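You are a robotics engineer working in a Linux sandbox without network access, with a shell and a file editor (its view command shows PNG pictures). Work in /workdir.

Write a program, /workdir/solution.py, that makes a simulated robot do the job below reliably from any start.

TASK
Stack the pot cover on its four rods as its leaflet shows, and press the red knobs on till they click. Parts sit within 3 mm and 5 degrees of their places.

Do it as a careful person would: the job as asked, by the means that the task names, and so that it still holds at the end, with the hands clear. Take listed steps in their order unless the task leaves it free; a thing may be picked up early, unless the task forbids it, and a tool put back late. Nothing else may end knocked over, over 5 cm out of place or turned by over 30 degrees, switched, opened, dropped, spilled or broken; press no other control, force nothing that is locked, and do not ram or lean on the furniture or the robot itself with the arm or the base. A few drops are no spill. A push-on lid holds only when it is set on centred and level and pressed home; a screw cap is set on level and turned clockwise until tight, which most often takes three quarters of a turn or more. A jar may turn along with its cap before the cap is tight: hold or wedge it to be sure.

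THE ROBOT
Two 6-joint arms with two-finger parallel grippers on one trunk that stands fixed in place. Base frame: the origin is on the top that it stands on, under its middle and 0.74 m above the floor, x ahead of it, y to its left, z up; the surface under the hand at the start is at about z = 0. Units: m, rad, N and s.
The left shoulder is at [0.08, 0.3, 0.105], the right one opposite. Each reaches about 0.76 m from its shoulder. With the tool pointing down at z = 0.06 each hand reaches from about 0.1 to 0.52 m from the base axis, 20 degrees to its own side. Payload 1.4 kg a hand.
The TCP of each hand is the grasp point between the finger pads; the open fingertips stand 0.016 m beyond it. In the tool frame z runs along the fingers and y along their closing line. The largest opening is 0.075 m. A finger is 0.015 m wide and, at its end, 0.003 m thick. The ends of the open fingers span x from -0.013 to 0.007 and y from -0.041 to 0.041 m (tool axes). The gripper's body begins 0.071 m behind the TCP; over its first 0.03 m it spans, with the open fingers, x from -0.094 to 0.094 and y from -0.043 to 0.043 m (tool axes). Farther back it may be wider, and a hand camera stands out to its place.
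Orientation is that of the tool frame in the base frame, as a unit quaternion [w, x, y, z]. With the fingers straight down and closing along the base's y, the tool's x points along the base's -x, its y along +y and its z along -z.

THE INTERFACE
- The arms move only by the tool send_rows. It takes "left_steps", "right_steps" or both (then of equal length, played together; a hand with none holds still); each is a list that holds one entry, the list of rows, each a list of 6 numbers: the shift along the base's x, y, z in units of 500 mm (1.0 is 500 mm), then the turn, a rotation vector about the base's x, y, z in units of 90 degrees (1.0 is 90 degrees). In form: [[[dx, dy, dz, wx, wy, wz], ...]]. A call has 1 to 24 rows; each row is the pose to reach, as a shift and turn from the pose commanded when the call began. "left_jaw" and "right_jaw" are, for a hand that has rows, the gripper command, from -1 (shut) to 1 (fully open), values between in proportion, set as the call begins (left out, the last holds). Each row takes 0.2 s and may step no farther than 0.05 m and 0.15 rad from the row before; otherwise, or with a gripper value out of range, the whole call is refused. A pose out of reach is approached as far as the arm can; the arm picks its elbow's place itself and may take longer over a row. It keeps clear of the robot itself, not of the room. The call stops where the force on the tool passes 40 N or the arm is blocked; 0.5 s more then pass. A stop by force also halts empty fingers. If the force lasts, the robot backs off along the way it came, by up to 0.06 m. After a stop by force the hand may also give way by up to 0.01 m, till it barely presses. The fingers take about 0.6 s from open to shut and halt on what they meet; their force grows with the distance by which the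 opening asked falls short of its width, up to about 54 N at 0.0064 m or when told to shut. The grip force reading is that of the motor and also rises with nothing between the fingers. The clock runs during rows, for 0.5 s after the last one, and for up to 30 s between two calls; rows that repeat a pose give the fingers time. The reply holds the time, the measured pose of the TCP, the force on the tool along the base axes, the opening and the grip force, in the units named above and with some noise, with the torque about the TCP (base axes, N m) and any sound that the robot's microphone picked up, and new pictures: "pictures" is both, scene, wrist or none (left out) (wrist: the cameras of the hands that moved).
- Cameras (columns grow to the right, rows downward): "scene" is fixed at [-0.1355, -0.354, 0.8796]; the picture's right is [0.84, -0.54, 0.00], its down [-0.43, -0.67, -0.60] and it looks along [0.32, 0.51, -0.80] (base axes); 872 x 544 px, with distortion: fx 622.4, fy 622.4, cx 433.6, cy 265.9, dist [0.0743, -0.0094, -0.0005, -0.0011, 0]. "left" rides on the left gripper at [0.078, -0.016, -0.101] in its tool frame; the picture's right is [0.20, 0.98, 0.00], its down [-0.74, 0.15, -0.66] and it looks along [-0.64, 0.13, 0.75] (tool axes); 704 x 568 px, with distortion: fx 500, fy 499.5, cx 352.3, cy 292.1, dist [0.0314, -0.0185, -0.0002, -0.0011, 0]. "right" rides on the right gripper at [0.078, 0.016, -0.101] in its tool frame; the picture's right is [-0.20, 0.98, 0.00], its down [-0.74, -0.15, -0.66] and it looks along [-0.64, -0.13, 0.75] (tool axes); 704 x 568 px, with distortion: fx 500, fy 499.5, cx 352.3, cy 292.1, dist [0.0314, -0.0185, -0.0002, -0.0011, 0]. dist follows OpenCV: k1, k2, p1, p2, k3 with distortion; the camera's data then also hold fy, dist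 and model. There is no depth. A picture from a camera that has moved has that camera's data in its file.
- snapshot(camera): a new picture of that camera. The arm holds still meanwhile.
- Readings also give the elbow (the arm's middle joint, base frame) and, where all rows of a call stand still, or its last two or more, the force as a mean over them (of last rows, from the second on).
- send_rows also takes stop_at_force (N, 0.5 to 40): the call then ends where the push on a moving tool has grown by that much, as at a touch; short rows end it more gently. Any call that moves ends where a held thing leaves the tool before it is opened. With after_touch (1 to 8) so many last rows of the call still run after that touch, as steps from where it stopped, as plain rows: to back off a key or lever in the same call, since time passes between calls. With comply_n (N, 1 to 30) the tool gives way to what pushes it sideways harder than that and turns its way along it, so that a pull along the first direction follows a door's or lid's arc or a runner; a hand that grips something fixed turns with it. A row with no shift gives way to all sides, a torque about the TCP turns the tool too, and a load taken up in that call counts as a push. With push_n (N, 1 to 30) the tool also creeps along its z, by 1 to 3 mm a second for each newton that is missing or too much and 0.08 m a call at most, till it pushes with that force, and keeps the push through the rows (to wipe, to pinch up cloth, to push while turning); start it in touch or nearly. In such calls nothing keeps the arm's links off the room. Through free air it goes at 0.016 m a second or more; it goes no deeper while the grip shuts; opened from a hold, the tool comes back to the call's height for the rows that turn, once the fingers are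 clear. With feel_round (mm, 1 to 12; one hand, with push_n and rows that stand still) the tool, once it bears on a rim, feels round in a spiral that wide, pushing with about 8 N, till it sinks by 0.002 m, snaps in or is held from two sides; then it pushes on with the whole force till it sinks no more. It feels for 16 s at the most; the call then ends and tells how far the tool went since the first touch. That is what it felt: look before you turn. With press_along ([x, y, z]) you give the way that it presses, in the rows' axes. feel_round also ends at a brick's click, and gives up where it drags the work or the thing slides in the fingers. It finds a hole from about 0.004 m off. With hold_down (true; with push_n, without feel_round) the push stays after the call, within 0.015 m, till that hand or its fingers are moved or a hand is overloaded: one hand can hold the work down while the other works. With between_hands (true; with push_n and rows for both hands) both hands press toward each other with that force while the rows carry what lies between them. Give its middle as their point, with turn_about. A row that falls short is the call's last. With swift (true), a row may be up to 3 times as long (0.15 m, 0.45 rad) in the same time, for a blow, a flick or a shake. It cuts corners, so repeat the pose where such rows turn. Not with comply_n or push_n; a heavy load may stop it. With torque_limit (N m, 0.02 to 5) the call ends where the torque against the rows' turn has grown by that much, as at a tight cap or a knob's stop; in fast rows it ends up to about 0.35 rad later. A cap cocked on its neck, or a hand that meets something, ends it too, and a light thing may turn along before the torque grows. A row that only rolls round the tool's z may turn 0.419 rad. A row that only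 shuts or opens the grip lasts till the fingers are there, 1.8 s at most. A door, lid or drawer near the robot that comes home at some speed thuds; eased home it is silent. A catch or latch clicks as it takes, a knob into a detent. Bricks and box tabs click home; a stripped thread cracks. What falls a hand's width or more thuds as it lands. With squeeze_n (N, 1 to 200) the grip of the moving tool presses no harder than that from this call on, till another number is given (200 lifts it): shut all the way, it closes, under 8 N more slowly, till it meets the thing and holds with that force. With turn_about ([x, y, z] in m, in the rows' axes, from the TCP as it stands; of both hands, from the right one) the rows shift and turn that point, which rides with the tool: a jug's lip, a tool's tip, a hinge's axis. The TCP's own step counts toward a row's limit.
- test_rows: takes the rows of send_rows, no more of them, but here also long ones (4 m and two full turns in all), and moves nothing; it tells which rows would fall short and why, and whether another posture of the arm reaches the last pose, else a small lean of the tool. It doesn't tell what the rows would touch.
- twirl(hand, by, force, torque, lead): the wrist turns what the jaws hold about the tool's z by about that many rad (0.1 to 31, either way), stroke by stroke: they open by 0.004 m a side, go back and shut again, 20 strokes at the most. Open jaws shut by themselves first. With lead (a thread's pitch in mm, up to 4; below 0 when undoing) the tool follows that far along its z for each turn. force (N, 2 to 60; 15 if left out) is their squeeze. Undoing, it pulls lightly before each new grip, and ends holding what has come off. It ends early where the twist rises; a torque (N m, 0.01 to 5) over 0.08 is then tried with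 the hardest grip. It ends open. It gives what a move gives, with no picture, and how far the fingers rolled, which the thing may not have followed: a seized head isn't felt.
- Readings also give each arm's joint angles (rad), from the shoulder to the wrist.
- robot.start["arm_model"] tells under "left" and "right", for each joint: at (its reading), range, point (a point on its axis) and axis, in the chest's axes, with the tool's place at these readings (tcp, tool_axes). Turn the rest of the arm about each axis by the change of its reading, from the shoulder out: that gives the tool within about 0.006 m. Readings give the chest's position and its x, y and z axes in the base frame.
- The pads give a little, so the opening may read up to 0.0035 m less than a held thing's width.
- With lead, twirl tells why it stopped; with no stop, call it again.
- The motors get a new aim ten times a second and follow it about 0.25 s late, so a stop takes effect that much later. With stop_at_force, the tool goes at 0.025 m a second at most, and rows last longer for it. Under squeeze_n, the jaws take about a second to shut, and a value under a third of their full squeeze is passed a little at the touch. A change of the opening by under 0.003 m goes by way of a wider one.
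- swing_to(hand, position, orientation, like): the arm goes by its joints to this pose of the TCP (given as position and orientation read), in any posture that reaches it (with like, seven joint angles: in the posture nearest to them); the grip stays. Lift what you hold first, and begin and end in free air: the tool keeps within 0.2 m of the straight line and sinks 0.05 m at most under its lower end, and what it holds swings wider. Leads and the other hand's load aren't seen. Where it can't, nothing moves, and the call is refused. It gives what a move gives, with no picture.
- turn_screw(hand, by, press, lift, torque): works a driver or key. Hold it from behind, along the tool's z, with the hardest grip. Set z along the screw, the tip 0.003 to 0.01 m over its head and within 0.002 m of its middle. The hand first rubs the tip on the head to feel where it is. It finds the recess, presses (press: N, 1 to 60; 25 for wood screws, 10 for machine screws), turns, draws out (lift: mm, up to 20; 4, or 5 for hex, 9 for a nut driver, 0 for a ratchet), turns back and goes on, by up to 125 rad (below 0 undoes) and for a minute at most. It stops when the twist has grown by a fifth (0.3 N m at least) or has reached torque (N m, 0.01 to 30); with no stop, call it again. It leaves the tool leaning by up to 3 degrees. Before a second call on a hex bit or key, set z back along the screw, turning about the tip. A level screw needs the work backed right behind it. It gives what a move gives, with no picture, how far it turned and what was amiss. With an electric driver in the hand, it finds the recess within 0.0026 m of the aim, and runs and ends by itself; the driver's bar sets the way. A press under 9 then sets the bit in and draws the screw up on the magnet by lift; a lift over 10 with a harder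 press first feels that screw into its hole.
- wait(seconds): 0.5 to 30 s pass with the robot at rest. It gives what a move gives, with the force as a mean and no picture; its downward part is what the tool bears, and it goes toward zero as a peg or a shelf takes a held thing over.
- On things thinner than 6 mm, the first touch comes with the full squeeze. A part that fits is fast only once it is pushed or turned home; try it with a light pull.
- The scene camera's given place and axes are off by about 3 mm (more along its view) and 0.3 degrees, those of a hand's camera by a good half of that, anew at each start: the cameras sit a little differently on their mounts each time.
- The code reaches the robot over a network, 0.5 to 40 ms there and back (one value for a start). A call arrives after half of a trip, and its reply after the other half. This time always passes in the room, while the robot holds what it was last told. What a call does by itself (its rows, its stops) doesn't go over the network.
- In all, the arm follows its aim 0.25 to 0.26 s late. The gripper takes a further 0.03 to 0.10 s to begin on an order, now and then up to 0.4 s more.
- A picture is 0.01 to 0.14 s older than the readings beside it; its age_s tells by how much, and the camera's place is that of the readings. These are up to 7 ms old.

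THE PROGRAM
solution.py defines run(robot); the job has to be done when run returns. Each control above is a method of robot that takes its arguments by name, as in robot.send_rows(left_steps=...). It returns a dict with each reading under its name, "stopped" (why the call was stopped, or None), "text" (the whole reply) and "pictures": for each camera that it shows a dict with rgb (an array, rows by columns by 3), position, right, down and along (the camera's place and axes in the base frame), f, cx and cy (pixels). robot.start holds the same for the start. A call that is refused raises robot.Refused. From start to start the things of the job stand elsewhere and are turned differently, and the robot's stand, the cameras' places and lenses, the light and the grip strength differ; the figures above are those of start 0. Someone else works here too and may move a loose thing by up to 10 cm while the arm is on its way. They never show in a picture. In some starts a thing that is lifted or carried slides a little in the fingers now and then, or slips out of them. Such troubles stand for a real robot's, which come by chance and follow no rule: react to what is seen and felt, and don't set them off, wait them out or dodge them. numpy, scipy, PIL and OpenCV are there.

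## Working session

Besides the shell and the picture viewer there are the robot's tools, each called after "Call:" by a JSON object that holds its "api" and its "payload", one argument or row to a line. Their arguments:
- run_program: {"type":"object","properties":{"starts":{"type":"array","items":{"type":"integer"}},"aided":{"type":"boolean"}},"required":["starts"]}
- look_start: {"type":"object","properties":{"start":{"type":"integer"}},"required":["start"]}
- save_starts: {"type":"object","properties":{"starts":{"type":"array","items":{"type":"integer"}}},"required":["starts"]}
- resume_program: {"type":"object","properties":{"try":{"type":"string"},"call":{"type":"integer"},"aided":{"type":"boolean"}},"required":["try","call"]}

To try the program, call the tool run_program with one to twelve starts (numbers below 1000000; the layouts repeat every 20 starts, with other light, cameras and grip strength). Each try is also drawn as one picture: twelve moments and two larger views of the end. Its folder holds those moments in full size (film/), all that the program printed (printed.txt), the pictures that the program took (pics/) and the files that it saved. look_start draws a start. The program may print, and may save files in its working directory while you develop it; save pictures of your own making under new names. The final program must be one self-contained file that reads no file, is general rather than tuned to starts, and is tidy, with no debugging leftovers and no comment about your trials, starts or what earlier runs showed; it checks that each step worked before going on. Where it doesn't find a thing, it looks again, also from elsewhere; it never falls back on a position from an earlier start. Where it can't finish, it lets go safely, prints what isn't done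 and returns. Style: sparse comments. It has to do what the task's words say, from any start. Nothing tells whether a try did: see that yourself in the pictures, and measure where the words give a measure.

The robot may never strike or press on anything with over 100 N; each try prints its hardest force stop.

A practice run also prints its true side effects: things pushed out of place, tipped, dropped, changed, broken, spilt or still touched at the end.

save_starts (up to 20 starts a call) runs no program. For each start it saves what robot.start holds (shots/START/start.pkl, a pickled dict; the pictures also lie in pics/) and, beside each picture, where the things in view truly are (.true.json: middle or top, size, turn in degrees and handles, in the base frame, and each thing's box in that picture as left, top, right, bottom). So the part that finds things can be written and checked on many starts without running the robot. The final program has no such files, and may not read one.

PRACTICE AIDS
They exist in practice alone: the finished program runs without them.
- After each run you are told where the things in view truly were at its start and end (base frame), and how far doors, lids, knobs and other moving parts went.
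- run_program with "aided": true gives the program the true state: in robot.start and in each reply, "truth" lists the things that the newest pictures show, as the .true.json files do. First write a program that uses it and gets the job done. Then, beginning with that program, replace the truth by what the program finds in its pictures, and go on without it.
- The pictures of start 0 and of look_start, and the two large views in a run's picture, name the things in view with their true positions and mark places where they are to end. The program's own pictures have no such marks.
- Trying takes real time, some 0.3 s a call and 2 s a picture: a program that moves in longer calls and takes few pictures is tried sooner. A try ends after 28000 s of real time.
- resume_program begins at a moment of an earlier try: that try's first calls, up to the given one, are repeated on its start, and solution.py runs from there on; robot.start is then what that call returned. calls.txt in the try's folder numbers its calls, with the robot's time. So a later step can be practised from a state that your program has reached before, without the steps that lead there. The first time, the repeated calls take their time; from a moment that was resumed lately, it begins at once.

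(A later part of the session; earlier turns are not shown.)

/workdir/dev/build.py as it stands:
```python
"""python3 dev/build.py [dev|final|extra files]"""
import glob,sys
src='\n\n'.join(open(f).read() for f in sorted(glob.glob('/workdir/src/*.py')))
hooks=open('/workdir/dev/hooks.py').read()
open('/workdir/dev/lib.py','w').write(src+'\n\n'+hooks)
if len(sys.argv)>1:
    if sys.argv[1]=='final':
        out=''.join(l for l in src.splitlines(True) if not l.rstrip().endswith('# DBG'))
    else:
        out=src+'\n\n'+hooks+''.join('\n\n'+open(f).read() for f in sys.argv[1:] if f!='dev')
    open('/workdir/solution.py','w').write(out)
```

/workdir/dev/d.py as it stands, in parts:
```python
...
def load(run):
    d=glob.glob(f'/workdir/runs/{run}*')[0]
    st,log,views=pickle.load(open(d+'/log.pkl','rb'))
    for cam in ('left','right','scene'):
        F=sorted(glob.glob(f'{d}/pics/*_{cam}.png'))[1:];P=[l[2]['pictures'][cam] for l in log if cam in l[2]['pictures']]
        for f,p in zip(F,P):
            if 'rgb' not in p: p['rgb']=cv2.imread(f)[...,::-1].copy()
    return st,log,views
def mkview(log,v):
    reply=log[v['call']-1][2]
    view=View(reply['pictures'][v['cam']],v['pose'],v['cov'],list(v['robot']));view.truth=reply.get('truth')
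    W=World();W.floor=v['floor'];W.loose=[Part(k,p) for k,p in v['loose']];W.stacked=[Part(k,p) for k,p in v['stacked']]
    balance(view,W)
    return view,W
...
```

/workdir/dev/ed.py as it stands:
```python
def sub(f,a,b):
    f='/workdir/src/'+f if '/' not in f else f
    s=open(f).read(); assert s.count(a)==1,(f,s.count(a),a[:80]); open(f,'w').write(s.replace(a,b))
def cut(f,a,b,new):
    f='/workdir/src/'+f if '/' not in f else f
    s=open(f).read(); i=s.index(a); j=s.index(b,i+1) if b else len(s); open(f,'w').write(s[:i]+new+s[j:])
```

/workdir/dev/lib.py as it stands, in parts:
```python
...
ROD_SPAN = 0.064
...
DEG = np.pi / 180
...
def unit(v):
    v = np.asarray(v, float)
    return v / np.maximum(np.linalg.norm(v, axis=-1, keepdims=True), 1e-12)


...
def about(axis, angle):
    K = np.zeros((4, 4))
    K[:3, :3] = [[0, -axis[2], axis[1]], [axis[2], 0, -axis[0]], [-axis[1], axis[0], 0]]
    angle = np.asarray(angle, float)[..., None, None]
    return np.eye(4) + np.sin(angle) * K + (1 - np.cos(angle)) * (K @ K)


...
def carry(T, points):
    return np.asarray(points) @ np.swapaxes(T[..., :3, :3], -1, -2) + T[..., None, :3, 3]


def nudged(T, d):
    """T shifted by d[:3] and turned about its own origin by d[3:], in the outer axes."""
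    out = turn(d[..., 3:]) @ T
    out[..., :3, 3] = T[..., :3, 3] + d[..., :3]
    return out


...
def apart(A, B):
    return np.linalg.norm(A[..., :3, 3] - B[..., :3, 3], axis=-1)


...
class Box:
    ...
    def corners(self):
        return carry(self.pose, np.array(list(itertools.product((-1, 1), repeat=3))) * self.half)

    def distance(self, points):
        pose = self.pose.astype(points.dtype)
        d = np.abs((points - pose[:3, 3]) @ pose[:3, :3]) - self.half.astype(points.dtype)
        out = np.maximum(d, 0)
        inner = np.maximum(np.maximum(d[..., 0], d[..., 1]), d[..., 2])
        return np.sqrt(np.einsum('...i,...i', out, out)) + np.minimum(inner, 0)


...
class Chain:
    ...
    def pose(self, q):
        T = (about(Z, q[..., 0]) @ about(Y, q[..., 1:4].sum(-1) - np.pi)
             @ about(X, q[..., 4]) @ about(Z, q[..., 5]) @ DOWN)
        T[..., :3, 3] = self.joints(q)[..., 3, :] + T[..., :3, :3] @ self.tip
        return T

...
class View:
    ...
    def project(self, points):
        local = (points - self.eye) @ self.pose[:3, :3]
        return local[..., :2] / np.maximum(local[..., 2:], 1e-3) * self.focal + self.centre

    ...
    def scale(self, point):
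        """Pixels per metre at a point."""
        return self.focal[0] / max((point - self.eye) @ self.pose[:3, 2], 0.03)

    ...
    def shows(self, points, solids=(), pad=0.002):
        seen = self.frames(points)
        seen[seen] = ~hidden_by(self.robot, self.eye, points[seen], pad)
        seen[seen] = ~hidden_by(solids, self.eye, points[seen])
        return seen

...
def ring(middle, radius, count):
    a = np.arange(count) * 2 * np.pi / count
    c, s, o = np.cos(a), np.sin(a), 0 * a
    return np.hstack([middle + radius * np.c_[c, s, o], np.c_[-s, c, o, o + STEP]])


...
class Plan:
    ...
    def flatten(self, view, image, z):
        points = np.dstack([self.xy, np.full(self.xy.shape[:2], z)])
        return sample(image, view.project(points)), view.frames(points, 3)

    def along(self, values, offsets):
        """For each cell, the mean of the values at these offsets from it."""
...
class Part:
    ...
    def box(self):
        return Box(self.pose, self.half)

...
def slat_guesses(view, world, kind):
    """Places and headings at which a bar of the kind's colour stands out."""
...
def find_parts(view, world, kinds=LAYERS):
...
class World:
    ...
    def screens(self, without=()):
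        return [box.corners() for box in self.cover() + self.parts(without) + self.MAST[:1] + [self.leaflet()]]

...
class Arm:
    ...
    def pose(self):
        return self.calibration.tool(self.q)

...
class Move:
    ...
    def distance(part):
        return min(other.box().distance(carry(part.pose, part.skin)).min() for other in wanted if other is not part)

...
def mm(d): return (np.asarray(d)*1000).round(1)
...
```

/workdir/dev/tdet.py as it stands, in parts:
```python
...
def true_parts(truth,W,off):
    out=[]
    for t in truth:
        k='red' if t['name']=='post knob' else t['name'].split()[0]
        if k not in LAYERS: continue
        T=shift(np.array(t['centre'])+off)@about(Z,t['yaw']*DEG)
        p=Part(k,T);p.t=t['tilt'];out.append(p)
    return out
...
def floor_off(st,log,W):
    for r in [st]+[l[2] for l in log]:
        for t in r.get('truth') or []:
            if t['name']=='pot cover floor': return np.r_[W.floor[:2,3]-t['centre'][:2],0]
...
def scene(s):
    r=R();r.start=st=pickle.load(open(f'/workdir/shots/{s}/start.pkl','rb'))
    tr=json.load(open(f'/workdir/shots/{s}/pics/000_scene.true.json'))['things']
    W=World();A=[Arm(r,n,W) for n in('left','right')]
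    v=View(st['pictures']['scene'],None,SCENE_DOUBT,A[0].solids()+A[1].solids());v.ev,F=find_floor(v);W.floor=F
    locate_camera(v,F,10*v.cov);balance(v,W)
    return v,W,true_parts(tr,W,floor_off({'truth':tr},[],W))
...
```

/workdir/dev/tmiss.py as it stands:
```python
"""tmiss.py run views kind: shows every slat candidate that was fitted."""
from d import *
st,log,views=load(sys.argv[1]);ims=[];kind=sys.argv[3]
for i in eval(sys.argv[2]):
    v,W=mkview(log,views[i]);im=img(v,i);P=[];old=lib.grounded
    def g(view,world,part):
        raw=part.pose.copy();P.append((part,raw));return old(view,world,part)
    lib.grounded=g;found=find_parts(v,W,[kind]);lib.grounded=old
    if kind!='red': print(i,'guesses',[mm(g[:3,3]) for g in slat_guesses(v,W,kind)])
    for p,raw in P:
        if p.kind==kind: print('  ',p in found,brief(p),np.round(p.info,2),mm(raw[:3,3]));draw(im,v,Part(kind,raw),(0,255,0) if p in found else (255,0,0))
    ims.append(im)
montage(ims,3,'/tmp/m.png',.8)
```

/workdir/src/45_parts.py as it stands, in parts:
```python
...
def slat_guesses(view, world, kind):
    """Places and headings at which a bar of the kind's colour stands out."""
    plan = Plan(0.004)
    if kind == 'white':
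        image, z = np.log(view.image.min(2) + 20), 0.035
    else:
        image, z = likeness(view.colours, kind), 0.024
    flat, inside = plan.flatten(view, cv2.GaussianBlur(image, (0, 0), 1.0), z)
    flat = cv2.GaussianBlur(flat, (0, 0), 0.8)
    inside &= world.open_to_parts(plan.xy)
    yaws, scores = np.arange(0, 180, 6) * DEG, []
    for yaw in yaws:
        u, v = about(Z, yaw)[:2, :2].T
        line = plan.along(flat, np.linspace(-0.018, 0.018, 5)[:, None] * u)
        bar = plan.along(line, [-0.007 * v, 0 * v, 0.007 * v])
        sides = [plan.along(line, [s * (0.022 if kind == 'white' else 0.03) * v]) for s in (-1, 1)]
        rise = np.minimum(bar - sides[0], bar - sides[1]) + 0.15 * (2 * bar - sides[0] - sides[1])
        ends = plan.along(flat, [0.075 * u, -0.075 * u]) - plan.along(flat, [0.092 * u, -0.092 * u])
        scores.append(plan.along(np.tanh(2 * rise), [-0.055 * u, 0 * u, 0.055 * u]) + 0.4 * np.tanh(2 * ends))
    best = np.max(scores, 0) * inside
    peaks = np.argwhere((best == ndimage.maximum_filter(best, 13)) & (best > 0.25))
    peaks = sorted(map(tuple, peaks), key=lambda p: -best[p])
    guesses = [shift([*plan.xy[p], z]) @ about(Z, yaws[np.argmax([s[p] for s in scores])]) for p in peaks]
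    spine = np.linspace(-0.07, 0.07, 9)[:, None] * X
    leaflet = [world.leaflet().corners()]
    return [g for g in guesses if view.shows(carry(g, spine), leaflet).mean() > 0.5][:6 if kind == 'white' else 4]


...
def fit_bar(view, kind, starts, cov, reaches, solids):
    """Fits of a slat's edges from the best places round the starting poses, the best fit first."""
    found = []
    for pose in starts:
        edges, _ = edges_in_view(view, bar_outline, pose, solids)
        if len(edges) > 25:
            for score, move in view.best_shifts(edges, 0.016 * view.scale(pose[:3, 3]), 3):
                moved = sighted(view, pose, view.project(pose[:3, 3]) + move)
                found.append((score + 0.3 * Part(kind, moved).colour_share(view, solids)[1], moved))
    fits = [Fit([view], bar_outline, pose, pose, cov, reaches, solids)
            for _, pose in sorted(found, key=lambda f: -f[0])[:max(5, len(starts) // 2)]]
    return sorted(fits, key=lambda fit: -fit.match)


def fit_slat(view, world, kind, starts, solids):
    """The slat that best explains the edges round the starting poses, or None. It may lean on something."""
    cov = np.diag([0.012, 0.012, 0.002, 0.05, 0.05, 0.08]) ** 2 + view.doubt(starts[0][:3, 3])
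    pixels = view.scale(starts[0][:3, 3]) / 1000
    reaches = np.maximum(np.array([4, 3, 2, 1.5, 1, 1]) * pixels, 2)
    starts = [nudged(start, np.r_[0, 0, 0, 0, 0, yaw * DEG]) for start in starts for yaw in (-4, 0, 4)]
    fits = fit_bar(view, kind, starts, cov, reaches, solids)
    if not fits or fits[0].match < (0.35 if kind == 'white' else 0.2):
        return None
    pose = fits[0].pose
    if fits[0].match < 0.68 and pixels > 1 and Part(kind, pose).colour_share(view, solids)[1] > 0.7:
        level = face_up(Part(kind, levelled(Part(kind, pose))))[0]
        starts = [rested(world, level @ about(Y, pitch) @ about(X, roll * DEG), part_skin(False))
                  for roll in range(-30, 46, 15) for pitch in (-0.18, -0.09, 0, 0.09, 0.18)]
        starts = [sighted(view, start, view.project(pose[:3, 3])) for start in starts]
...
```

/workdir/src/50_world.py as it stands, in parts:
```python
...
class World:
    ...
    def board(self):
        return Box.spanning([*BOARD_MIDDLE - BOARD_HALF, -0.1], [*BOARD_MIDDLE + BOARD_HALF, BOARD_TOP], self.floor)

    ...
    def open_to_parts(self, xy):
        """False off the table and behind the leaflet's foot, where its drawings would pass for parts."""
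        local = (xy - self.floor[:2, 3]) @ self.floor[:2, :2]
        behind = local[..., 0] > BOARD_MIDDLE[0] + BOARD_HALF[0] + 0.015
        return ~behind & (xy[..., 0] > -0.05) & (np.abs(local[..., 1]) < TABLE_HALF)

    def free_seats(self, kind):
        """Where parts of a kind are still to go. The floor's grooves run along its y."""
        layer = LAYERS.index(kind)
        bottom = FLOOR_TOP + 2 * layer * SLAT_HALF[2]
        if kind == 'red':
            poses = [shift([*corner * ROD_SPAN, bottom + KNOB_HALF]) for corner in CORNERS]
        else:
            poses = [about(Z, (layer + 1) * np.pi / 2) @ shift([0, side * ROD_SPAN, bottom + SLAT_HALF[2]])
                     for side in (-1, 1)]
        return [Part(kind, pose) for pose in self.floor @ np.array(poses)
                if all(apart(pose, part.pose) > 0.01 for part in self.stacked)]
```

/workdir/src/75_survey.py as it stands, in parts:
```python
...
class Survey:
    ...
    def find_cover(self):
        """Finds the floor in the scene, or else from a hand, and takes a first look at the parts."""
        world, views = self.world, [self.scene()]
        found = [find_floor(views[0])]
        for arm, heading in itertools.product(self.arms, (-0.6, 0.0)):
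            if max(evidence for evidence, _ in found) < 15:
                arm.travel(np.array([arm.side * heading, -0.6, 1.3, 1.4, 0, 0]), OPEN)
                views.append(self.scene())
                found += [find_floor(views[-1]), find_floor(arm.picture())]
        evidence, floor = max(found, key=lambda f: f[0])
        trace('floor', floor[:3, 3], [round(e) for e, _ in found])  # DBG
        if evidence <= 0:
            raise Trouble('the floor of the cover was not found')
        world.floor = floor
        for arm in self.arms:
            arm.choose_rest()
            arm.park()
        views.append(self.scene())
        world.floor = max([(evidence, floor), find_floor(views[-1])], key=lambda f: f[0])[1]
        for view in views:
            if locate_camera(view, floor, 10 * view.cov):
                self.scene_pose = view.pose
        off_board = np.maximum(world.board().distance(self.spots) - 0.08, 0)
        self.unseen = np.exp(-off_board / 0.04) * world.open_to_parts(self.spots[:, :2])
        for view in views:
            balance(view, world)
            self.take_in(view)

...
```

```bash
cd /workdir/dev && python3 - <<'E'
from d import *
st,log,views=load('011_start45')
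print([i for i,v in enumerate(views) if v['cam']=='scene'])
p=np.array([[.4534,-.447,.027]])
for i,d in enumerate(views):
    v,W=mkview(log,d)
    if v.shows(p,W.screens())[0]: print(i,d['cam'],v.project(p).round(),round(v.scale(p[0])/1000,2))
E
```

```text
[31, 48, 52, 57, 62, 67, 71, 75]
0 left [[184. 114.]] 0.81
2 left [[561. 200.]] 0.81
14 left [[477. 278.]] 0.91
15 left [[483. 326.]] 0.94
16 left [[484. 338.]] 0.95
19 right [[ 23. 353.]] 1.6
31 scene [[599. 142.]] 0.56
32 left [[ 25. 317.]] 1.11
44 left [[490. 258.]] 0.92
45 left [[490. 293.]] 0.94
46 left [[491. 305.]] 0.95
47 left [[491. 287.]] 0.94
48 scene [[599. 142.]] 0.56
52 scene [[599. 142.]] 0.56
57 scene [[599. 142.]] 0.56
62 scene [[599. 142.]] 0.56
67 scene [[599. 142.]] 0.56
71 scene [[599. 142.]] 0.56
75 scene [[599. 142.]] 0.56
77 right [[418.  17.]] 1.37
84 right [[478. 354.]] 1.86
85 right [[564. 271.]] 2.15
```

```bash
cd /workdir/dev && python3 tmiss.py 011_start45 "[31,48,0,2,14,44]" white
```

```text
31 guesses [array([ 12., 116.,  35.]), array([ 536., -712.,   35.]), array([ 484., -708.,   35.]), array([ 356., -664.,   35.]), array([  20., -296.,   35.]), array([ 424., -660.,   35.])]
   False white [ 13.9 125.8  14. ] yaw 89 tilt 90 m 0.35 s 0.15 [ 0.35  0.49 -6.64 -2.04  1.    1.  ] [ 13.9 125.8  15. ]
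   False white [ 551.3 -758.9   17.4] yaw 1 tilt 4 m 0.52 s 0.16 [ 0.52  0.64 -1.86 -6.19  0.68  1.  ] [ 551.3 -758.9   15.4]
   False white [ 505.5 -758.1   15. ] yaw 1 tilt 0 m 0.44 s 0.09 [ 0.44  0.49 -2.41 -3.08  0.67  1.  ] [ 505.5 -758.1   15.5]
48 guesses [array([ 412., -700.,   35.]), array([ 12., 116.,  35.]), array([ 308., -140.,   35.]), array([ 492., -712.,   35.]), array([  20., -296.,   35.]), array([ 388., -664.,   35.])]
   False white [ 429.1 -755.9   14.8] yaw -0 tilt 0 m 0.38 s 0.06 [ 0.38  0.38 -2.48 -6.75  0.71  1.  ] [ 429.1 -755.9   15.8]
   False white [ 13.9 124.8  14. ] yaw 88 tilt 90 m 0.33 s 0.16 [ 0.33  0.5  -6.14 -2.08  0.99  1.  ] [ 13.9 124.8  15. ]
   False white [ 514.7 -758.8   17.4] yaw 1 tilt 4 m 0.49 s 0.16 [ 0.49  0.65 -2.48 -6.35  0.68  1.  ] [ 514.7 -758.8   15.4]
0 guesses [array([ 508., -712.,   35.]), array([ 468., -712.,   35.]), array([532., -52.,  35.]), array([316., -96.,  35.]), array([ 528., -180.,   35.]), array([ 528., -252.,   35.])]
   False white [ 487.5 -701.2   15.2] yaw 3 tilt 0 m 0.44 s 0.39 [  0.44   0.83  -0.88 -10.96   1.     1.  ] [ 487.5 -701.2   15.2]
   False white [ 452.3 -701.6   15. ] yaw 0 tilt 0 m 0.47 s 0.22 [ 0.47  0.61 -0.7  -5.17  1.    1.  ] [ 452.3 -701.6   15. ]
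   False white [494.5 -38.9  32.5] yaw 90 tilt 37 m 0.57 s 0.84 [  0.57   0.92   0.   -18.49   0.73   1.  ] [502.2 -42.9  22.8]
   False white [310.9 -69.9  41.8] yaw 90 tilt 90 m 0.32 s 0.69 [  0.32   0.72 -17.84   6.21   0.01   1.  ] [310.9 -69.9  42.8]
   False white [ 555.5 -204.6   27.6] yaw 82 tilt 21 m 0.73 s 0.04 [ 0.73  0.22  0.   -6.64  0.86  1.  ] [ 555.5 -204.6   26.1]
   False white [ 548.3 -290.2   14.2] yaw 90 tilt 90 m 0.42 s 0.17 [ 0.42  0.46 -3.81  0.6   0.95  1.  ] [ 535.7 -275.9   26.9]
2 guesses [array([  88., -708.,   35.]), array([ 436., -708.,   35.]), array([   8., -264.,   35.]), array([  12., -232.,   35.]), array([ 524., -712.,   35.]), array([164.,  44.,  35.])]
   False white [ 428.8 -699.    14.8] yaw 9 tilt 0 m 0.53 s 0.31 [ 0.53  0.75 -0.26 -5.47  1.    1.  ] [ 428.8 -699.    15.3]
   False white [ -15.2 -296.7   15. ] yaw 91 tilt 0 m 0.31 s 0.12 [ 0.31  0.4  -4.18 -4.84  0.86  1.  ] [ -15.2 -296.7   15. ]
   False white [ -14.8 -281.    15.2] yaw 90 tilt 0 m 0.40 s 0.07 [0.4  0.3  0.   0.   0.86 1.  ] [ -14.8 -281.    15.2]
   False white [ 529.2 -699.9   15.1] yaw 3 tilt 0 m 0.45 s 0.54 [  0.45   1.     0.   -10.71   1.     1.  ] [ 529.2 -699.9   15.1]
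14 guesses [array([  20., -644.,   35.]), array([  88., -708.,   35.]), array([  32., -708.,   35.]), array([ 496., -448.,   35.]), array([ 132., -236.,   35.]), array([ 448., -488.,   35.])]
   False white [ 481.8 -434.2   27.1] yaw 29 tilt 0 m 0.59 s 0.32 [  0.59   0.62  -3.7  -11.31   0.99   1.  ] [ 483.3 -437.1   25.6]
   False white [ 127.1 -247.2   24.6] yaw 88 tilt 62 m 0.52 s 0.28 [  0.52   0.45 -16.74   0.     0.96   1.  ] [ 128.4 -244.1   27.4]
44 guesses [array([  80., -708.,   35.]), array([  56., -672.,   35.]), array([ 524., -656.,   35.]), array([ 144., -664.,   35.]), array([ 476., -460.,   35.]), array([ 456., -552.,   35.])]
   False white [  98.1 -707.4   13.9] yaw 178 tilt 90 m 0.35 s 0.20 [ 0.35  0.56 -1.76  0.    0.97  1.  ] [  98.7 -704.6   15.9]
   True white [ 454.5 -448.7   27. ] yaw 26 tilt 0 m 0.80 s 0.29 [ 0.8   0.58  3.63 -8.04  0.95  1.  ] [ 455.2 -450.1   26.3]
```

View /tmp/m.png

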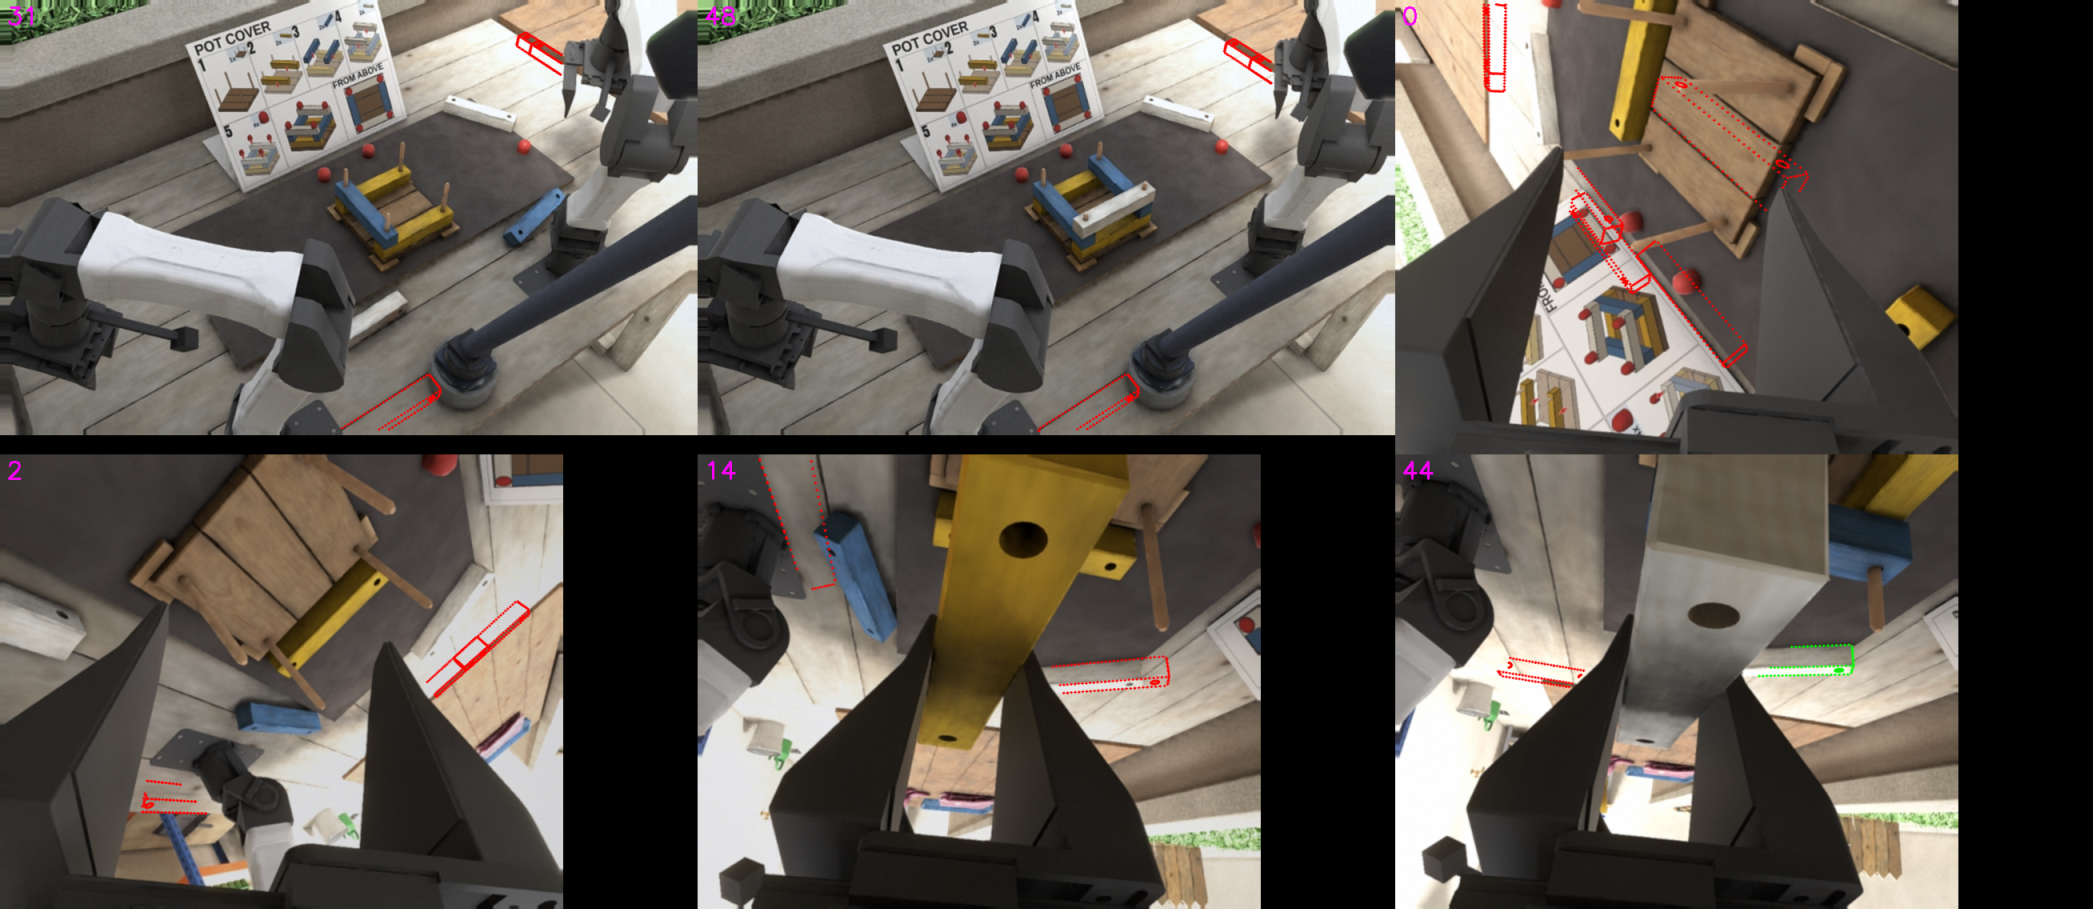

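```bash
cd /workdir && sed -n 1,45p src/40_floor.py; cat dev/ed.py; ls runs; cd dev; (time python3 tdet.py shots) 2>&1 | tail -22
```

```text
# ---------------------------------------------------------------- the cover's floor

def flat_edges():
    near, far, top = BRACKET
    edges = [segment([s * GROOVE, -FLOOR_HALF, FLOOR_TOP], [s * GROOVE, FLOOR_HALF, FLOOR_TOP], 26, DARK_LINE)
             for s in (-1, 1)]
    for c, d in zip(CORNERS, np.roll(CORNERS, 1, 0)):
        edges.append(segment([*c * FLOOR_HALF, FLOOR_TOP], [*d * FLOOR_HALF, FLOOR_TOP], 30))
        edges.append(segment([*BOARD_MIDDLE + c * BOARD_HALF, BOARD_TOP],
                             [*BOARD_MIDDLE + d * BOARD_HALF, BOARD_TOP], 90 if c[0] == d[0] else 40))
        for way in (1, -1):
            a, b, e = (c * np.array(p)[::way] for p in ([far, far], [far, near], [FLOOR_HALF + 0.002, near]))
            edges += [segment([*a, top], [*b, top], 6), segment([*b, top], [*e, top], 2)]
    return np.vstack(edges)


FLAT_EDGES = flat_edges()
FLOOR_BOX = Box.spanning([-FLOOR_HALF, -FLOOR_HALF, -0.05], [FLOOR_HALF, FLOOR_HALF, FLOOR_TOP])
ROD_BOXES = [Box.spanning([*c * ROD_SPAN - ROD_RADIUS, 0], [*c * ROD_SPAN + ROD_RADIUS, ROD_TOP])
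             for c in CORNERS]
FLOOR_SOLIDS = np.array([box.corners() for box in [FLOOR_BOX] + ROD_BOXES])


def floor_outline(eye):
    edges = [FLAT_EDGES[~hidden_by(FLOOR_SOLIDS, eye, FLAT_EDGES[:, :3])]]
    for c in CORNERS * ROD_SPAN:
        toward = unit(eye[:2] - c)
        s = min(ROD_RADIUS / np.linalg.norm(eye[:2] - c), 0.99)
        for side in (-1, 1):
            e = c + ROD_RADIUS * (s * toward + side * np.sqrt(1 - s * s) * toward[::-1] * [-1, 1])
            edges.append(segment([*e, FLOOR_TOP + 0.003], [*e, ROD_TOP - 0.005], 22))
        edges.append(ring([*c, ROD_TOP], ROD_TIP_RADIUS, 8))
    return np.vstack(edges)


class Plan:
    """A grid over the table, to lay pictures flat on."""

    def __init__(self, cell, low=(0.0, -0.72), high=(0.66, 0.72)):
        self.cell, self.low = cell, np.array(low)
        axes = [np.arange(a, b, cell) for a, b in zip(low, high)]
        self.xy = np.stack(np.meshgrid(*axes, indexing='ij'), -1)

    def flatten(self, view, image, z):
        points = np.dstack([self.xy, np.full(self.xy.shape[:2], z)])
def sub(f,a,b):
    f='/workdir/src/'+f if '/' not in f else f
    s=open(f).read(); assert s.count(a)==1,(f,s.count(a),a[:80]); open(f,'w').write(s.replace(a,b))
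def cut(f,a,b,new):
    f='/workdir/src/'+f if '/' not in f else f
    s=open(f).read(); i=s.index(a); j=s.index(b,i+1) if b else len(s); open(f,'w').write(s[:i]+new+s[j:])
002_start0
003_start11
003_start16
004_start11
005_start8
006_start8
007_start8
008_start0
009_start25
009_start27
011_start30
011_start34
011_start37
011_start45
2 MISS white [395.8 312.9  27. ] tilt 0 share 0.87 px 0.6
9 MISS white [ 424.3 -487.1   26. ] tilt 10 share 1.00 px 0.7
13 OFF blue [183.8 162.3  19.7] yaw 92 tilt 13 m 0.78 s 0.18 d=[2.2 2.9 4.7] true tilt 0 [0.78 0.58 5.96 0.   1.   1.  ]
14 OFF yellow [180.6 101.9  14.9] yaw 93 tilt 0 m 0.68 s 0.54 d=[-7.  -1.9 -5.1] true tilt 26 [ 0.68  1.   12.01 -2.32  1.    1.  ]
15 MISS white [340.1 -11.6  27. ] tilt 0 share 1.00 px 0.5
16 MISS yellow [ 383.  -255.4   27. ] tilt 0 share 0.86 px 0.6
16 MISS blue [381.  329.6  27. ] tilt 0 share 0.98 px 0.5
shots found,false,off,miss,time [142.       0.       2.       5.      36.8582]

real	0m46.754s
user	0m45.403s
sys	0m0.321s
```

```bash
cd /workdir && sed -n 45,60p src/40_floor.py; cat > dev/twhite.py <<'E'
"""Rank of the true white slats among the guesses."""
from tdet import *
import os
def cases():
    for s in list(range(20))+[32,47,52,54,57,65,67,77,87,97,107,127,147]:
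        try: yield (f's{s}',*scene(s))
        except Exception as e: print(s,e)
    for run in ['008_start0','009_start25','009_start27','011_start30','011_start34','011_start37','011_start45']:
        st,log,views=load(run)
        for i,d in enumerate(views):
            if d['held']: continue
            v,W=mkview(log,d)
            if v.truth: yield f'{run}/{i}',v,W,true_parts(v.truth,W,floor_off(st,log,W))
if not os.path.exists('/tmp/white'):
    os.mkdir('/tmp/white');n=0
    for tag,v,W,tp in cases():
        ws=[t for t in tp if t.kind=='white' and t.pose[2,3]<.04 and v.shows(carry(t.pose,t.skin),W.screens(W.loose)+[o.box().corners() for o in tp if o is not t]).mean()>.7]
        if ws:
            v.image=v.image.astype(np.float16);v.colours=v.colours.astype(np.float16);v._directions=None
            pickle.dump((tag,v,W,ws),open(f'/tmp/white/{n:03d}.pkl','wb'));n+=1
R=[];ok=[]
for f in sorted(glob.glob('/tmp/white/*.pkl')):
    tag,v,W,ws=pickle.load(open(f,'rb'));v.image=v.image.astype(np.float32);v.colours=v.colours.astype(np.float32)
    G=slat_guesses(v,W,'white')
    if len(sys.argv)>1: W.loose=[];P=find_parts(v,W,['white'])
    for t in ws:
        r=[k for k,g in enumerate(G) if np.linalg.norm((g[:3,3]-t.pose[:3,3])[:2])<.024 and abs(g[:2,0]@t.pose[:2,0])>np.cos(.17)]
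        R.append(r[0] if r else 9)
        if len(sys.argv)>1:
            ok.append(any(apart(p.pose,t.pose)<.02 for p in P))
            if not ok[-1]: print(tag,R[-1],mm(t.pose[:3,3]),t.t,round(v.scale(t.pose[:3,3])/1000,1),round(v.shows(carry(t.pose,t.skin)).mean(),2),round(unit(v.eye-t.pose[:3,3])[2],2))
print(np.bincount(R),np.sum(ok),len(R))
E
cd dev; time python3 twhite.py; du -sh /tmp/white
```

```text
        points = np.dstack([self.xy, np.full(self.xy.shape[:2], z)])
        return sample(image, view.project(points)), view.frames(points, 3)

    def along(self, values, offsets):
        """For each cell, the mean of the values at these offsets from it."""
        cells = np.round(np.asarray(offsets) / self.cell).astype(int)
        r = np.abs(cells).max()
        padded = np.pad(values, r)
        h, w = values.shape
        return sum(padded[r + i:r + i + h, r + j:r + j + w] for i, j in cells) / len(cells)


def find_floor(view):
    """Looks for a light square on a dark board on a light table. Gives the evidence for it and its pose."""
    plan = Plan(0.004)
    red = cv2.GaussianBlur(np.log(view.image[..., 0] + 10), (0, 0), 1.0)
[69 15 31  3  4  2  0  0  0 43] 0.0 167
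673M	/tmp/white
real	0m45.242s
user	0m39.160s
sys	0m2.421s
```

```bash
cd /workdir && python3 - <<'E'
import sys; sys.path.insert(0,'dev')
from ed import *
cut('45_parts.py','''    flat, inside = plan.flatten(view, cv2.GaussianBlur(image, (0, 0), 1.0), z)''','''    peaks = np.argwhere((best ==''','''    flat, inside = plan.flatten(view, cv2.GaussianBlur(image, (0, 0), 1.0), z)
    rim = np.min([plan.along(flat, [offset]) for offset in ring([0, 0, 0], 0.0095, 8)[:, :2]], 0)
    holes = np.tanh(4 * np.maximum(ndimage.maximum_filter(rim - flat, 3), 0))
    flat = cv2.GaussianBlur(flat, (0, 0), 0.8)
    yaws, scores = np.arange(0, 180, 6) * DEG, []
    for yaw in yaws:
        u, v = about(Z, yaw)[:2, :2].T
        line = plan.along(flat, np.linspace(-0.018, 0.018, 5)[:, None] * u)
        bar = plan.along(line, [-0.007 * v, 0 * v, 0.007 * v])
        sides = [plan.along(line, [s * (0.022 if kind == 'white' else 0.03) * v]) for s in (-1, 1)]
        rise = np.minimum(bar - sides[0], bar - sides[1]) + 0.15 * (2 * bar - sides[0] - sides[1])
        ends = plan.along(flat, [0.075 * u, -0.075 * u]) - plan.along(flat, [0.092 * u, -0.092 * u])
        drilled = np.minimum(plan.along(holes, [ROD_SPAN * u]), plan.along(holes, [-ROD_SPAN * u]))
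        scores.append(plan.along(np.tanh(2 * rise), [-0.055 * u, 0 * u, 0.055 * u]) + 0.4 * np.tanh(2 * ends) + drilled)
    best = np.max(scores, 0) * inside * world.likely(plan.xy) ** 0.3
''')
sub('50_world.py','''    def free_seats(self, kind):''','''    def likely(self, xy):
        """From 0 to 1, how likely places are to have a part: those on and round the board are."""
        off_board = self.board().distance(np.concatenate([xy, 0 * xy[..., :1]], -1))
        return np.exp(-np.maximum(off_board - 0.08, 0) / 0.04) * self.open_to_parts(xy)

    def free_seats(self, kind):''')
sub('75_survey.py','''        off_board = np.maximum(world.board().distance(self.spots) - 0.08, 0)
        self.unseen = np.exp(-off_board / 0.04) * world.open_to_parts(self.spots[:, :2])
''','''        self.unseen = world.likely(self.spots[:, :2])
''')
E
python3 dev/build.py; cd dev; time python3 twhite.py 1
```

```text
s2 9 [395.8 312.9  27. ] 0 0.6 0.89 0.73
s9 1 [ 424.3 -487.1   26. ] 10 0.7 1.0 0.39
008_start0/38 0 [137.8 445.8  14. ] 90 2.8 0.8 0.89
009_start25/5 0 [158.6  77.6  14. ] 90 1.1 1.0 0.67
009_start25/17 0 [158.6  77.6  14. ] 90 1.4 1.0 0.61
009_start25/67 1 [158.6  77.6  14. ] 90 1.4 0.74 0.99
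009_start25/84 0 [158.6  77.6  14. ] 90 1.3 1.0 0.89
009_start27/29 0 [418.  388.3  27. ] 0 3.1 0.78 0.76
009_start27/34 0 [445.  -17.7  27. ] 0 3.3 0.74 0.6
011_start30/2 1 [ 134.  -369.6   14. ] 90 1.0 1.0 0.42
011_start30/38 0 [ 134.  -369.6   14. ] 90 1.4 0.97 0.46
011_start30/43 0 [ 234.  -394.6   27. ] 180 3.2 0.76 0.72
011_start34/7 9 [ 420.6 -287.5   27. ] 0 1.3 0.82 0.57
011_start34/35 0 [ 420.6 -287.5   27. ] 0 3.2 0.76 0.72
011_start37/31 1 [396.6  11.2  27. ] 0 1.8 0.71 0.48
011_start37/38 0 [396.6  11.2  27. ] 0 3.5 0.75 0.48
011_start45/0 9 [ 454.1 -447.    27. ] 0 0.8 1.0 0.38
011_start45/2 9 [ 454.1 -447.    27. ] 0 0.8 1.0 0.39
011_start45/39 0 [159.1  71.   14. ] 90 2.2 1.0 0.8
011_start45/40 0 [159.1  71.   14. ] 90 2.9 0.76 0.84
011_start45/43 0 [307.1 193.   27. ] 180 3.3 0.74 0.6
011_start45/79 0 [ 454.1 -447.    27. ] 0 3.3 0.74 0.69
[115  41   5   0   0   0   0   0   0   6] 145 167
real	2m37.217s
user	2m30.152s
sys	0m0.412s
```

```bash
cd /workdir/dev && sed -i 's/v,W=mkview(log,views\[i\]);im=img(v,i);P=\[\]/v,W=mkview(log,views[i]);W.loose=[];im=img(v,i);P=[]/' tmiss.py && python3 tmiss.py 009_start25 "[5,17,84]" white | cut -c1-170; cp /tmp/m.png /tmp/m1.png; python3 tmiss.py 011_start45 "[39]" white | cut -c1-170;  cp /tmp/m.png /tmp/m2.png; python3 tmiss.py 011_start30 "[2,38]" white | cut -c1-170; python3 -c "
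import cv2,numpy as np
a=[cv2.imread(f'/tmp/m{k}.png') for k in ('1','2','')];print([x.shape for x in a])
cv2.imwrite('/tmp/m.png',np.vstack([a[0],np.hstack([a[1][:,:563],a[2][:,:1126]])]))"
```

```text
5 guesses [array([160.,  68.,  35.]), array([ 260., -100.,   35.]), array([ 372., -128.,   35.]), array([172., -44.,  35.]), array([ 196., -192.,   35.]), array([ 164., -
   True white [159.7  65.7  22.4] yaw 93 tilt 79 m 0.65 s 0.98 [  0.65   1.   -11.67   0.     0.97   1.  ] [160.5  61.2  26.6]
17 guesses [array([164.,  64.,  35.]), array([332., -80.,  35.]), array([148., 180.,  35.]), array([212., -52.,  35.]), array([168.,   4.,  35.]), array([128., -28.,  35.
   False white [160.5  75.5  13.9] yaw 94 tilt 90 m 0.46 s 1.34 [  0.46   1.   -15.12  -1.88   0.98   1.  ] [162.   69.9  22.4]
84 guesses [array([164.,  76.,  35.]), array([184., -96.,  35.]), array([168., 144.,  35.]), array([160.,  12.,  35.]), array([120.,  20.,  35.]), array([124.,  -8.,  35.
   False white [158.9  78.4  17.9] yaw 93 tilt 77 m 0.47 s 1.21 [  0.47   1.   -19.33   0.     1.     1.  ] [158.9  78.4  17.9]
39 guesses [array([160.,  60.,  35.]), array([124., 252.,  35.]), array([124., 168.,  35.]), array([208., 252.,  35.]), array([16., 92., 35.]), array([ 48., 108.,  35.])]
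   False white [158.8  69.3  14.2] yaw 92 tilt 90 m 0.62 s 1.92 [  0.62   1.   -20.     0.     0.99   1.  ] [158.9  67.6  21.3]
   False white [130.8 302.1  13.9] yaw 90 tilt 90 m 0.49 s 0.70 [ 0.49  0.78 -6.73  0.    0.99  1.  ] [130.9 301.2  15.3]
   False white [34.1 67.6 20.2] yaw 90 tilt 57 m 0.67 s 0.14 [  0.67   0.27 -10.     0.     1.     1.  ] [34.1 67.6 20.2]
2 guesses [array([ 184., -128.,   35.]), array([ 140., -356.,   35.]), array([ 312., -200.,   35.]), array([ 100., -148.,   35.]), array([ 340., -140.,   35.]), array([ 1
   False white [ 135.7 -368.5   14.2] yaw 72 tilt 90 m 0.56 s 0.93 [ 0.56  1.   -8.07  0.    0.99  1.  ] [ 136.2 -367.4   15.2]
   False white [ 296.9 -173.1   42.8] yaw -0 tilt 0 m 0.36 s 1.06 [ 0.36  0.82  8.6  -2.86  0.03  1.  ] [ 296.8 -174.4   40.7]
   False white [ 156.7 -306.8   26.6] yaw 72 tilt 89 m 0.39 s 0.77 [ 0.39  0.85 -9.89  0.    0.99  0.  ] [ 156.7 -306.8   26.6]
38 guesses [array([ 136., -360.,   35.]), array([ 224., -608.,   35.]), array([ 152., -272.,   35.]), array([ 116., -408.,   35.]), array([ 172., -612.,   35.]), array([ 
   False white [ 136.  -368.2   14. ] yaw 72 tilt 90 m 0.66 s 0.91 [  0.66   0.85 -11.74   0.     0.97   1.  ] [ 136.3 -367.4   15.5]
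   True white [ 224.4 -638.6   14. ] yaw 91 tilt 90 m 0.71 s 0.47 [ 0.71  0.81 -3.8   0.    0.99  1.  ] [ 224.4 -638.6   14.5]
[(454, 1690, 3), (454, 1690, 3), (454, 1690, 3)]Traceback (most recent call last):
  File "<string>", line 4, in <module>
    cv2.imwrite('/tmp/m.png',np.vstack([a[0],np.hstack([a[1][:,:563],a[2][:,:1126]])]))
                             ~~~~~~~~~^^^^^^^^^^^^^^^^^^^^^^^^^^^^^^^^^^^^^^^^^^^^^^^^
    return _nx.concatenate(arrs, 0, dtype=dtype, casting=casting)
           ~~~~~~~~~~~~~~~^^^^^^^^^^^^^^^^^^^^^^^^^^^^^^^^^^^^^^^
ValueError: all the input array dimensions except for the concatenation axis must match exactly, but along dimension 1, the array at index 0 has size 1690 and the array at index 1 has size 1689
```

View /tmp/m.png

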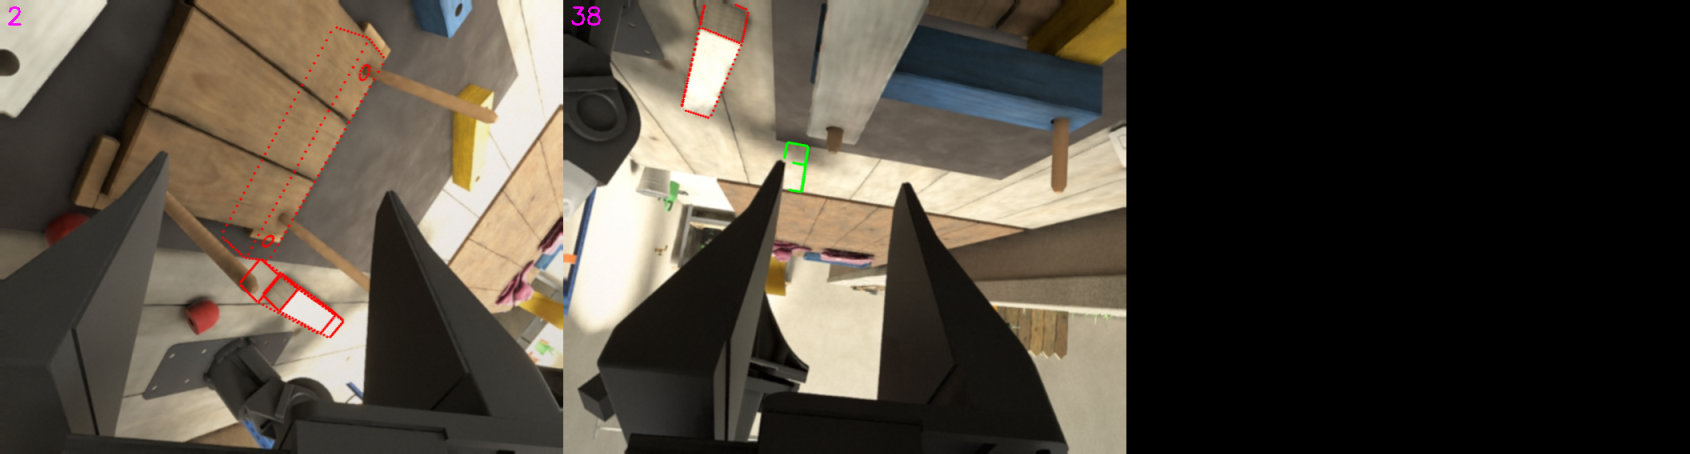

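```bash
cd /workdir/dev && python3 -c "
import cv2,numpy as np
a=[cv2.imread(f'/tmp/m{k}.png') for k in ('1','2')]
cv2.imwrite('/tmp/m.png',np.vstack([a[0][:,:1126],np.hstack([a[0][:,1126:1689],a[1][:,:563]])]))"
```

```text
(no output)
```

View /tmp/m.png

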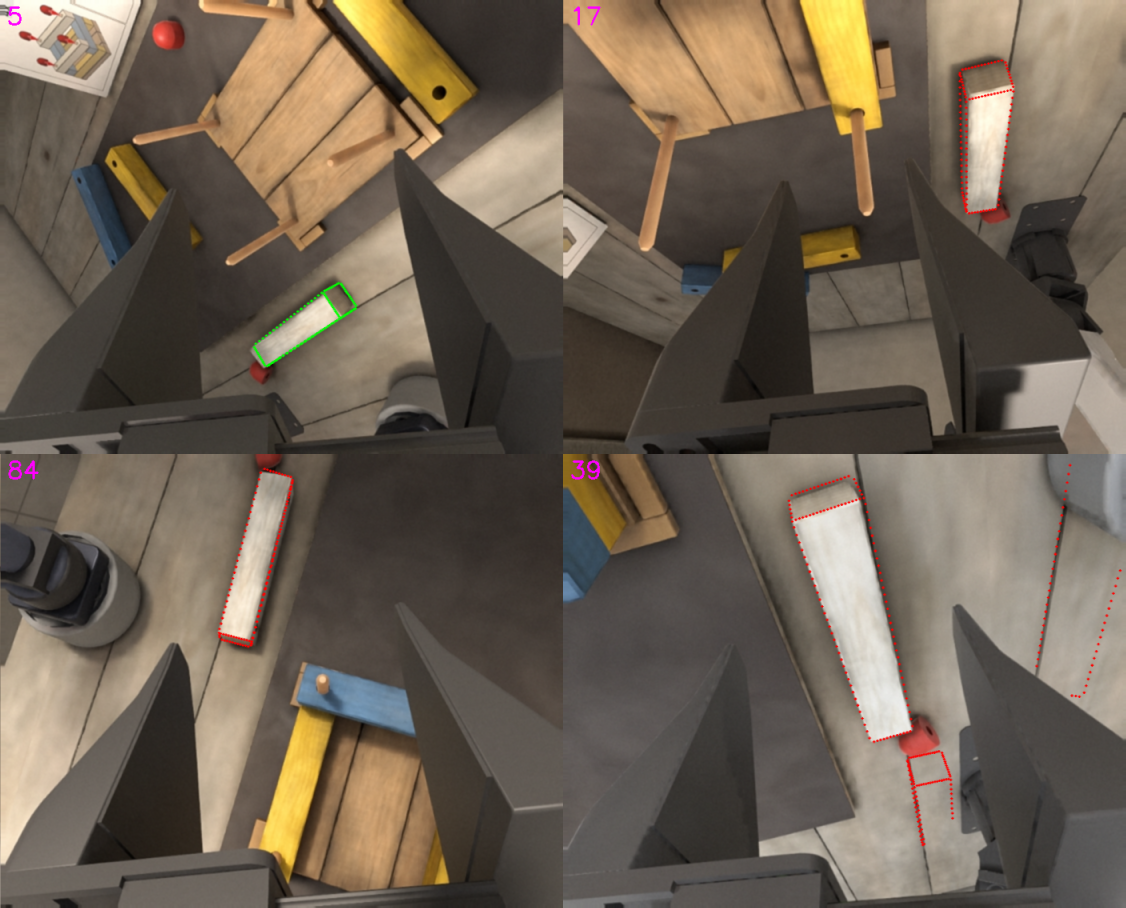

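```bash
cd /workdir && python3 - <<'E'
import sys; sys.path.insert(0,'dev')
from ed import *
sub('45_parts.py','''    starts = [nudged(start, np.r_[0, 0, 0, 0, 0, yaw * DEG]) for start in starts for yaw in (-4, 0, 4)]
''','''    starts = [nudged(start, np.r_[0, 0, 0, 0, 0, yaw * DEG]) @ about(X, roll * DEG)
              for start in starts for yaw, roll in ((-4, 0), (0, 0), (4, 0), (-2, 90), (2, 90))]
''')
sub('45_parts.py','''[:max(5, len(starts) // 2)]]''','''[:max(6, len(starts) // 2)]]''')
E
python3 dev/build.py; cd dev; (time python3 twhite.py 1) > /tmp/w.txt 2>&1 & cd /workdir/dev; python3 tdet.py shots 011_start45 | cut -c1-200; wait; cat /tmp/w.txt
```

```text
2 MISS white [395.8 312.9  27. ] tilt 0 share 0.87 px 0.6
9 MISS white [ 424.3 -487.1   26. ] tilt 10 share 1.00 px 0.7
14 OFF yellow [180.6 101.9  14.9] yaw 93 tilt 0 m 0.68 s 0.54 d=[-7.  -1.9 -5.1] true tilt 26 [ 0.68  1.   12.01 -2.32  1.    1.  ]
16 MISS yellow [ 383.  -255.4   27. ] tilt 0 share 0.86 px 0.6
16 MISS blue [381.  329.6  27. ] tilt 0 share 0.98 px 0.5
19 OFF yellow [ 209. -290.   26.] yaw 120 tilt 90 m 0.60 s 0.47 d=[  5.2 -10.6  -1. ] true tilt 13 [ 0.6   1.   -0.57  0.    1.    1.  ]
shots found,false,off,miss,time [145.       0.       2.       4.      46.6645]
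011_start45/0 MISS white [ 454.1 -447.    27. ] tilt 0 share 1.00 px 0.8
011_start45/2 MISS blue [ 170.1 -331.    20. ] tilt 28 share 1.00 px 0.9
011_start45/2 MISS white [ 454.1 -447.    27. ] tilt 0 share 1.00 px 0.8
011_start45/31 OFF blue [ 164.9 -334.7   14.9] yaw 101 tilt 0 m 0.56 s 0.24 d=[-5.1 -3.7 -5.1] true tilt 28 [0.56 0.68 4.63 0.   0.98 1.  ]
011_start45/42 OFF white [307.  193.2  26.8] yaw 153 tilt 0 m 0.93 s 1.79 d=[-0.   0.1 -0.2] true tilt 180 [ 0.93  1.   18.36 -8.99  0.96  1.  ]
011_start45/43 OFF red [475.1 -46.3  25. ] yaw -34 tilt 97 m 0.51 s 0.39 d=[-10.    8.7  -1. ] true tilt 0 [0.51 0.57 0.11 1.   1.  ]
011_start45/47 FALSE white [ 231.5 -591.5   13.9] yaw 91 tilt 90 m 0.77 s 0.35 [ 0.77  0.7   0.   -4.56  0.97  1.  ]
011_start45/63 OFF red [ 314.5 -444.    25. ] yaw -57 tilt 97 m 0.49 s 0.59 d=[-7.5 10.  -1. ] true tilt 0 [0.49 0.73 0.17 0.94 1.  ]
011_start45 found,false,off,miss,time [113.       1.       4.       3.     151.9654]
s2 9 [395.8 312.9  27. ] 0 0.6 0.89 0.73
s9 2 [462.3 -31.1  27. ] 0 0.5 1.0 0.29
s9 1 [ 424.3 -487.1   26. ] 10 0.7 1.0 0.39
009_start27/29 0 [418.  388.3  27. ] 0 3.1 0.78 0.76
009_start27/34 0 [445.  -17.7  27. ] 0 3.3 0.74 0.6
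011_start30/2 1 [ 134.  -369.6   14. ] 90 1.0 1.0 0.42
011_start30/14 0 [339.  -18.6  27. ] 0 1.6 1.0 0.6
011_start30/38 0 [ 134.  -369.6   14. ] 90 1.4 0.97 0.46
011_start30/43 0 [ 234.  -394.6   27. ] 180 3.2 0.76 0.72
011_start34/7 9 [ 420.6 -287.5   27. ] 0 1.3 0.82 0.57
011_start34/35 0 [ 420.6 -287.5   27. ] 0 3.2 0.76 0.72
011_start37/31 1 [396.6  11.2  27. ] 0 1.8 0.71 0.48
011_start37/38 0 [396.6  11.2  27. ] 0 3.5 0.75 0.48
011_start45/0 9 [ 454.1 -447.    27. ] 0 0.8 1.0 0.38
011_start45/2 9 [ 454.1 -447.    27. ] 0 0.8 1.0 0.39
011_start45/43 0 [307.1 193.   27. ] 180 3.3 0.74 0.6
011_start45/79 0 [ 454.1 -447.    27. ] 0 3.3 0.74 0.69
[115  41   5   0   0   0   0   0   0   6] 150 167

real	3m9.485s
user	2m57.024s
sys	0m1.128s
```

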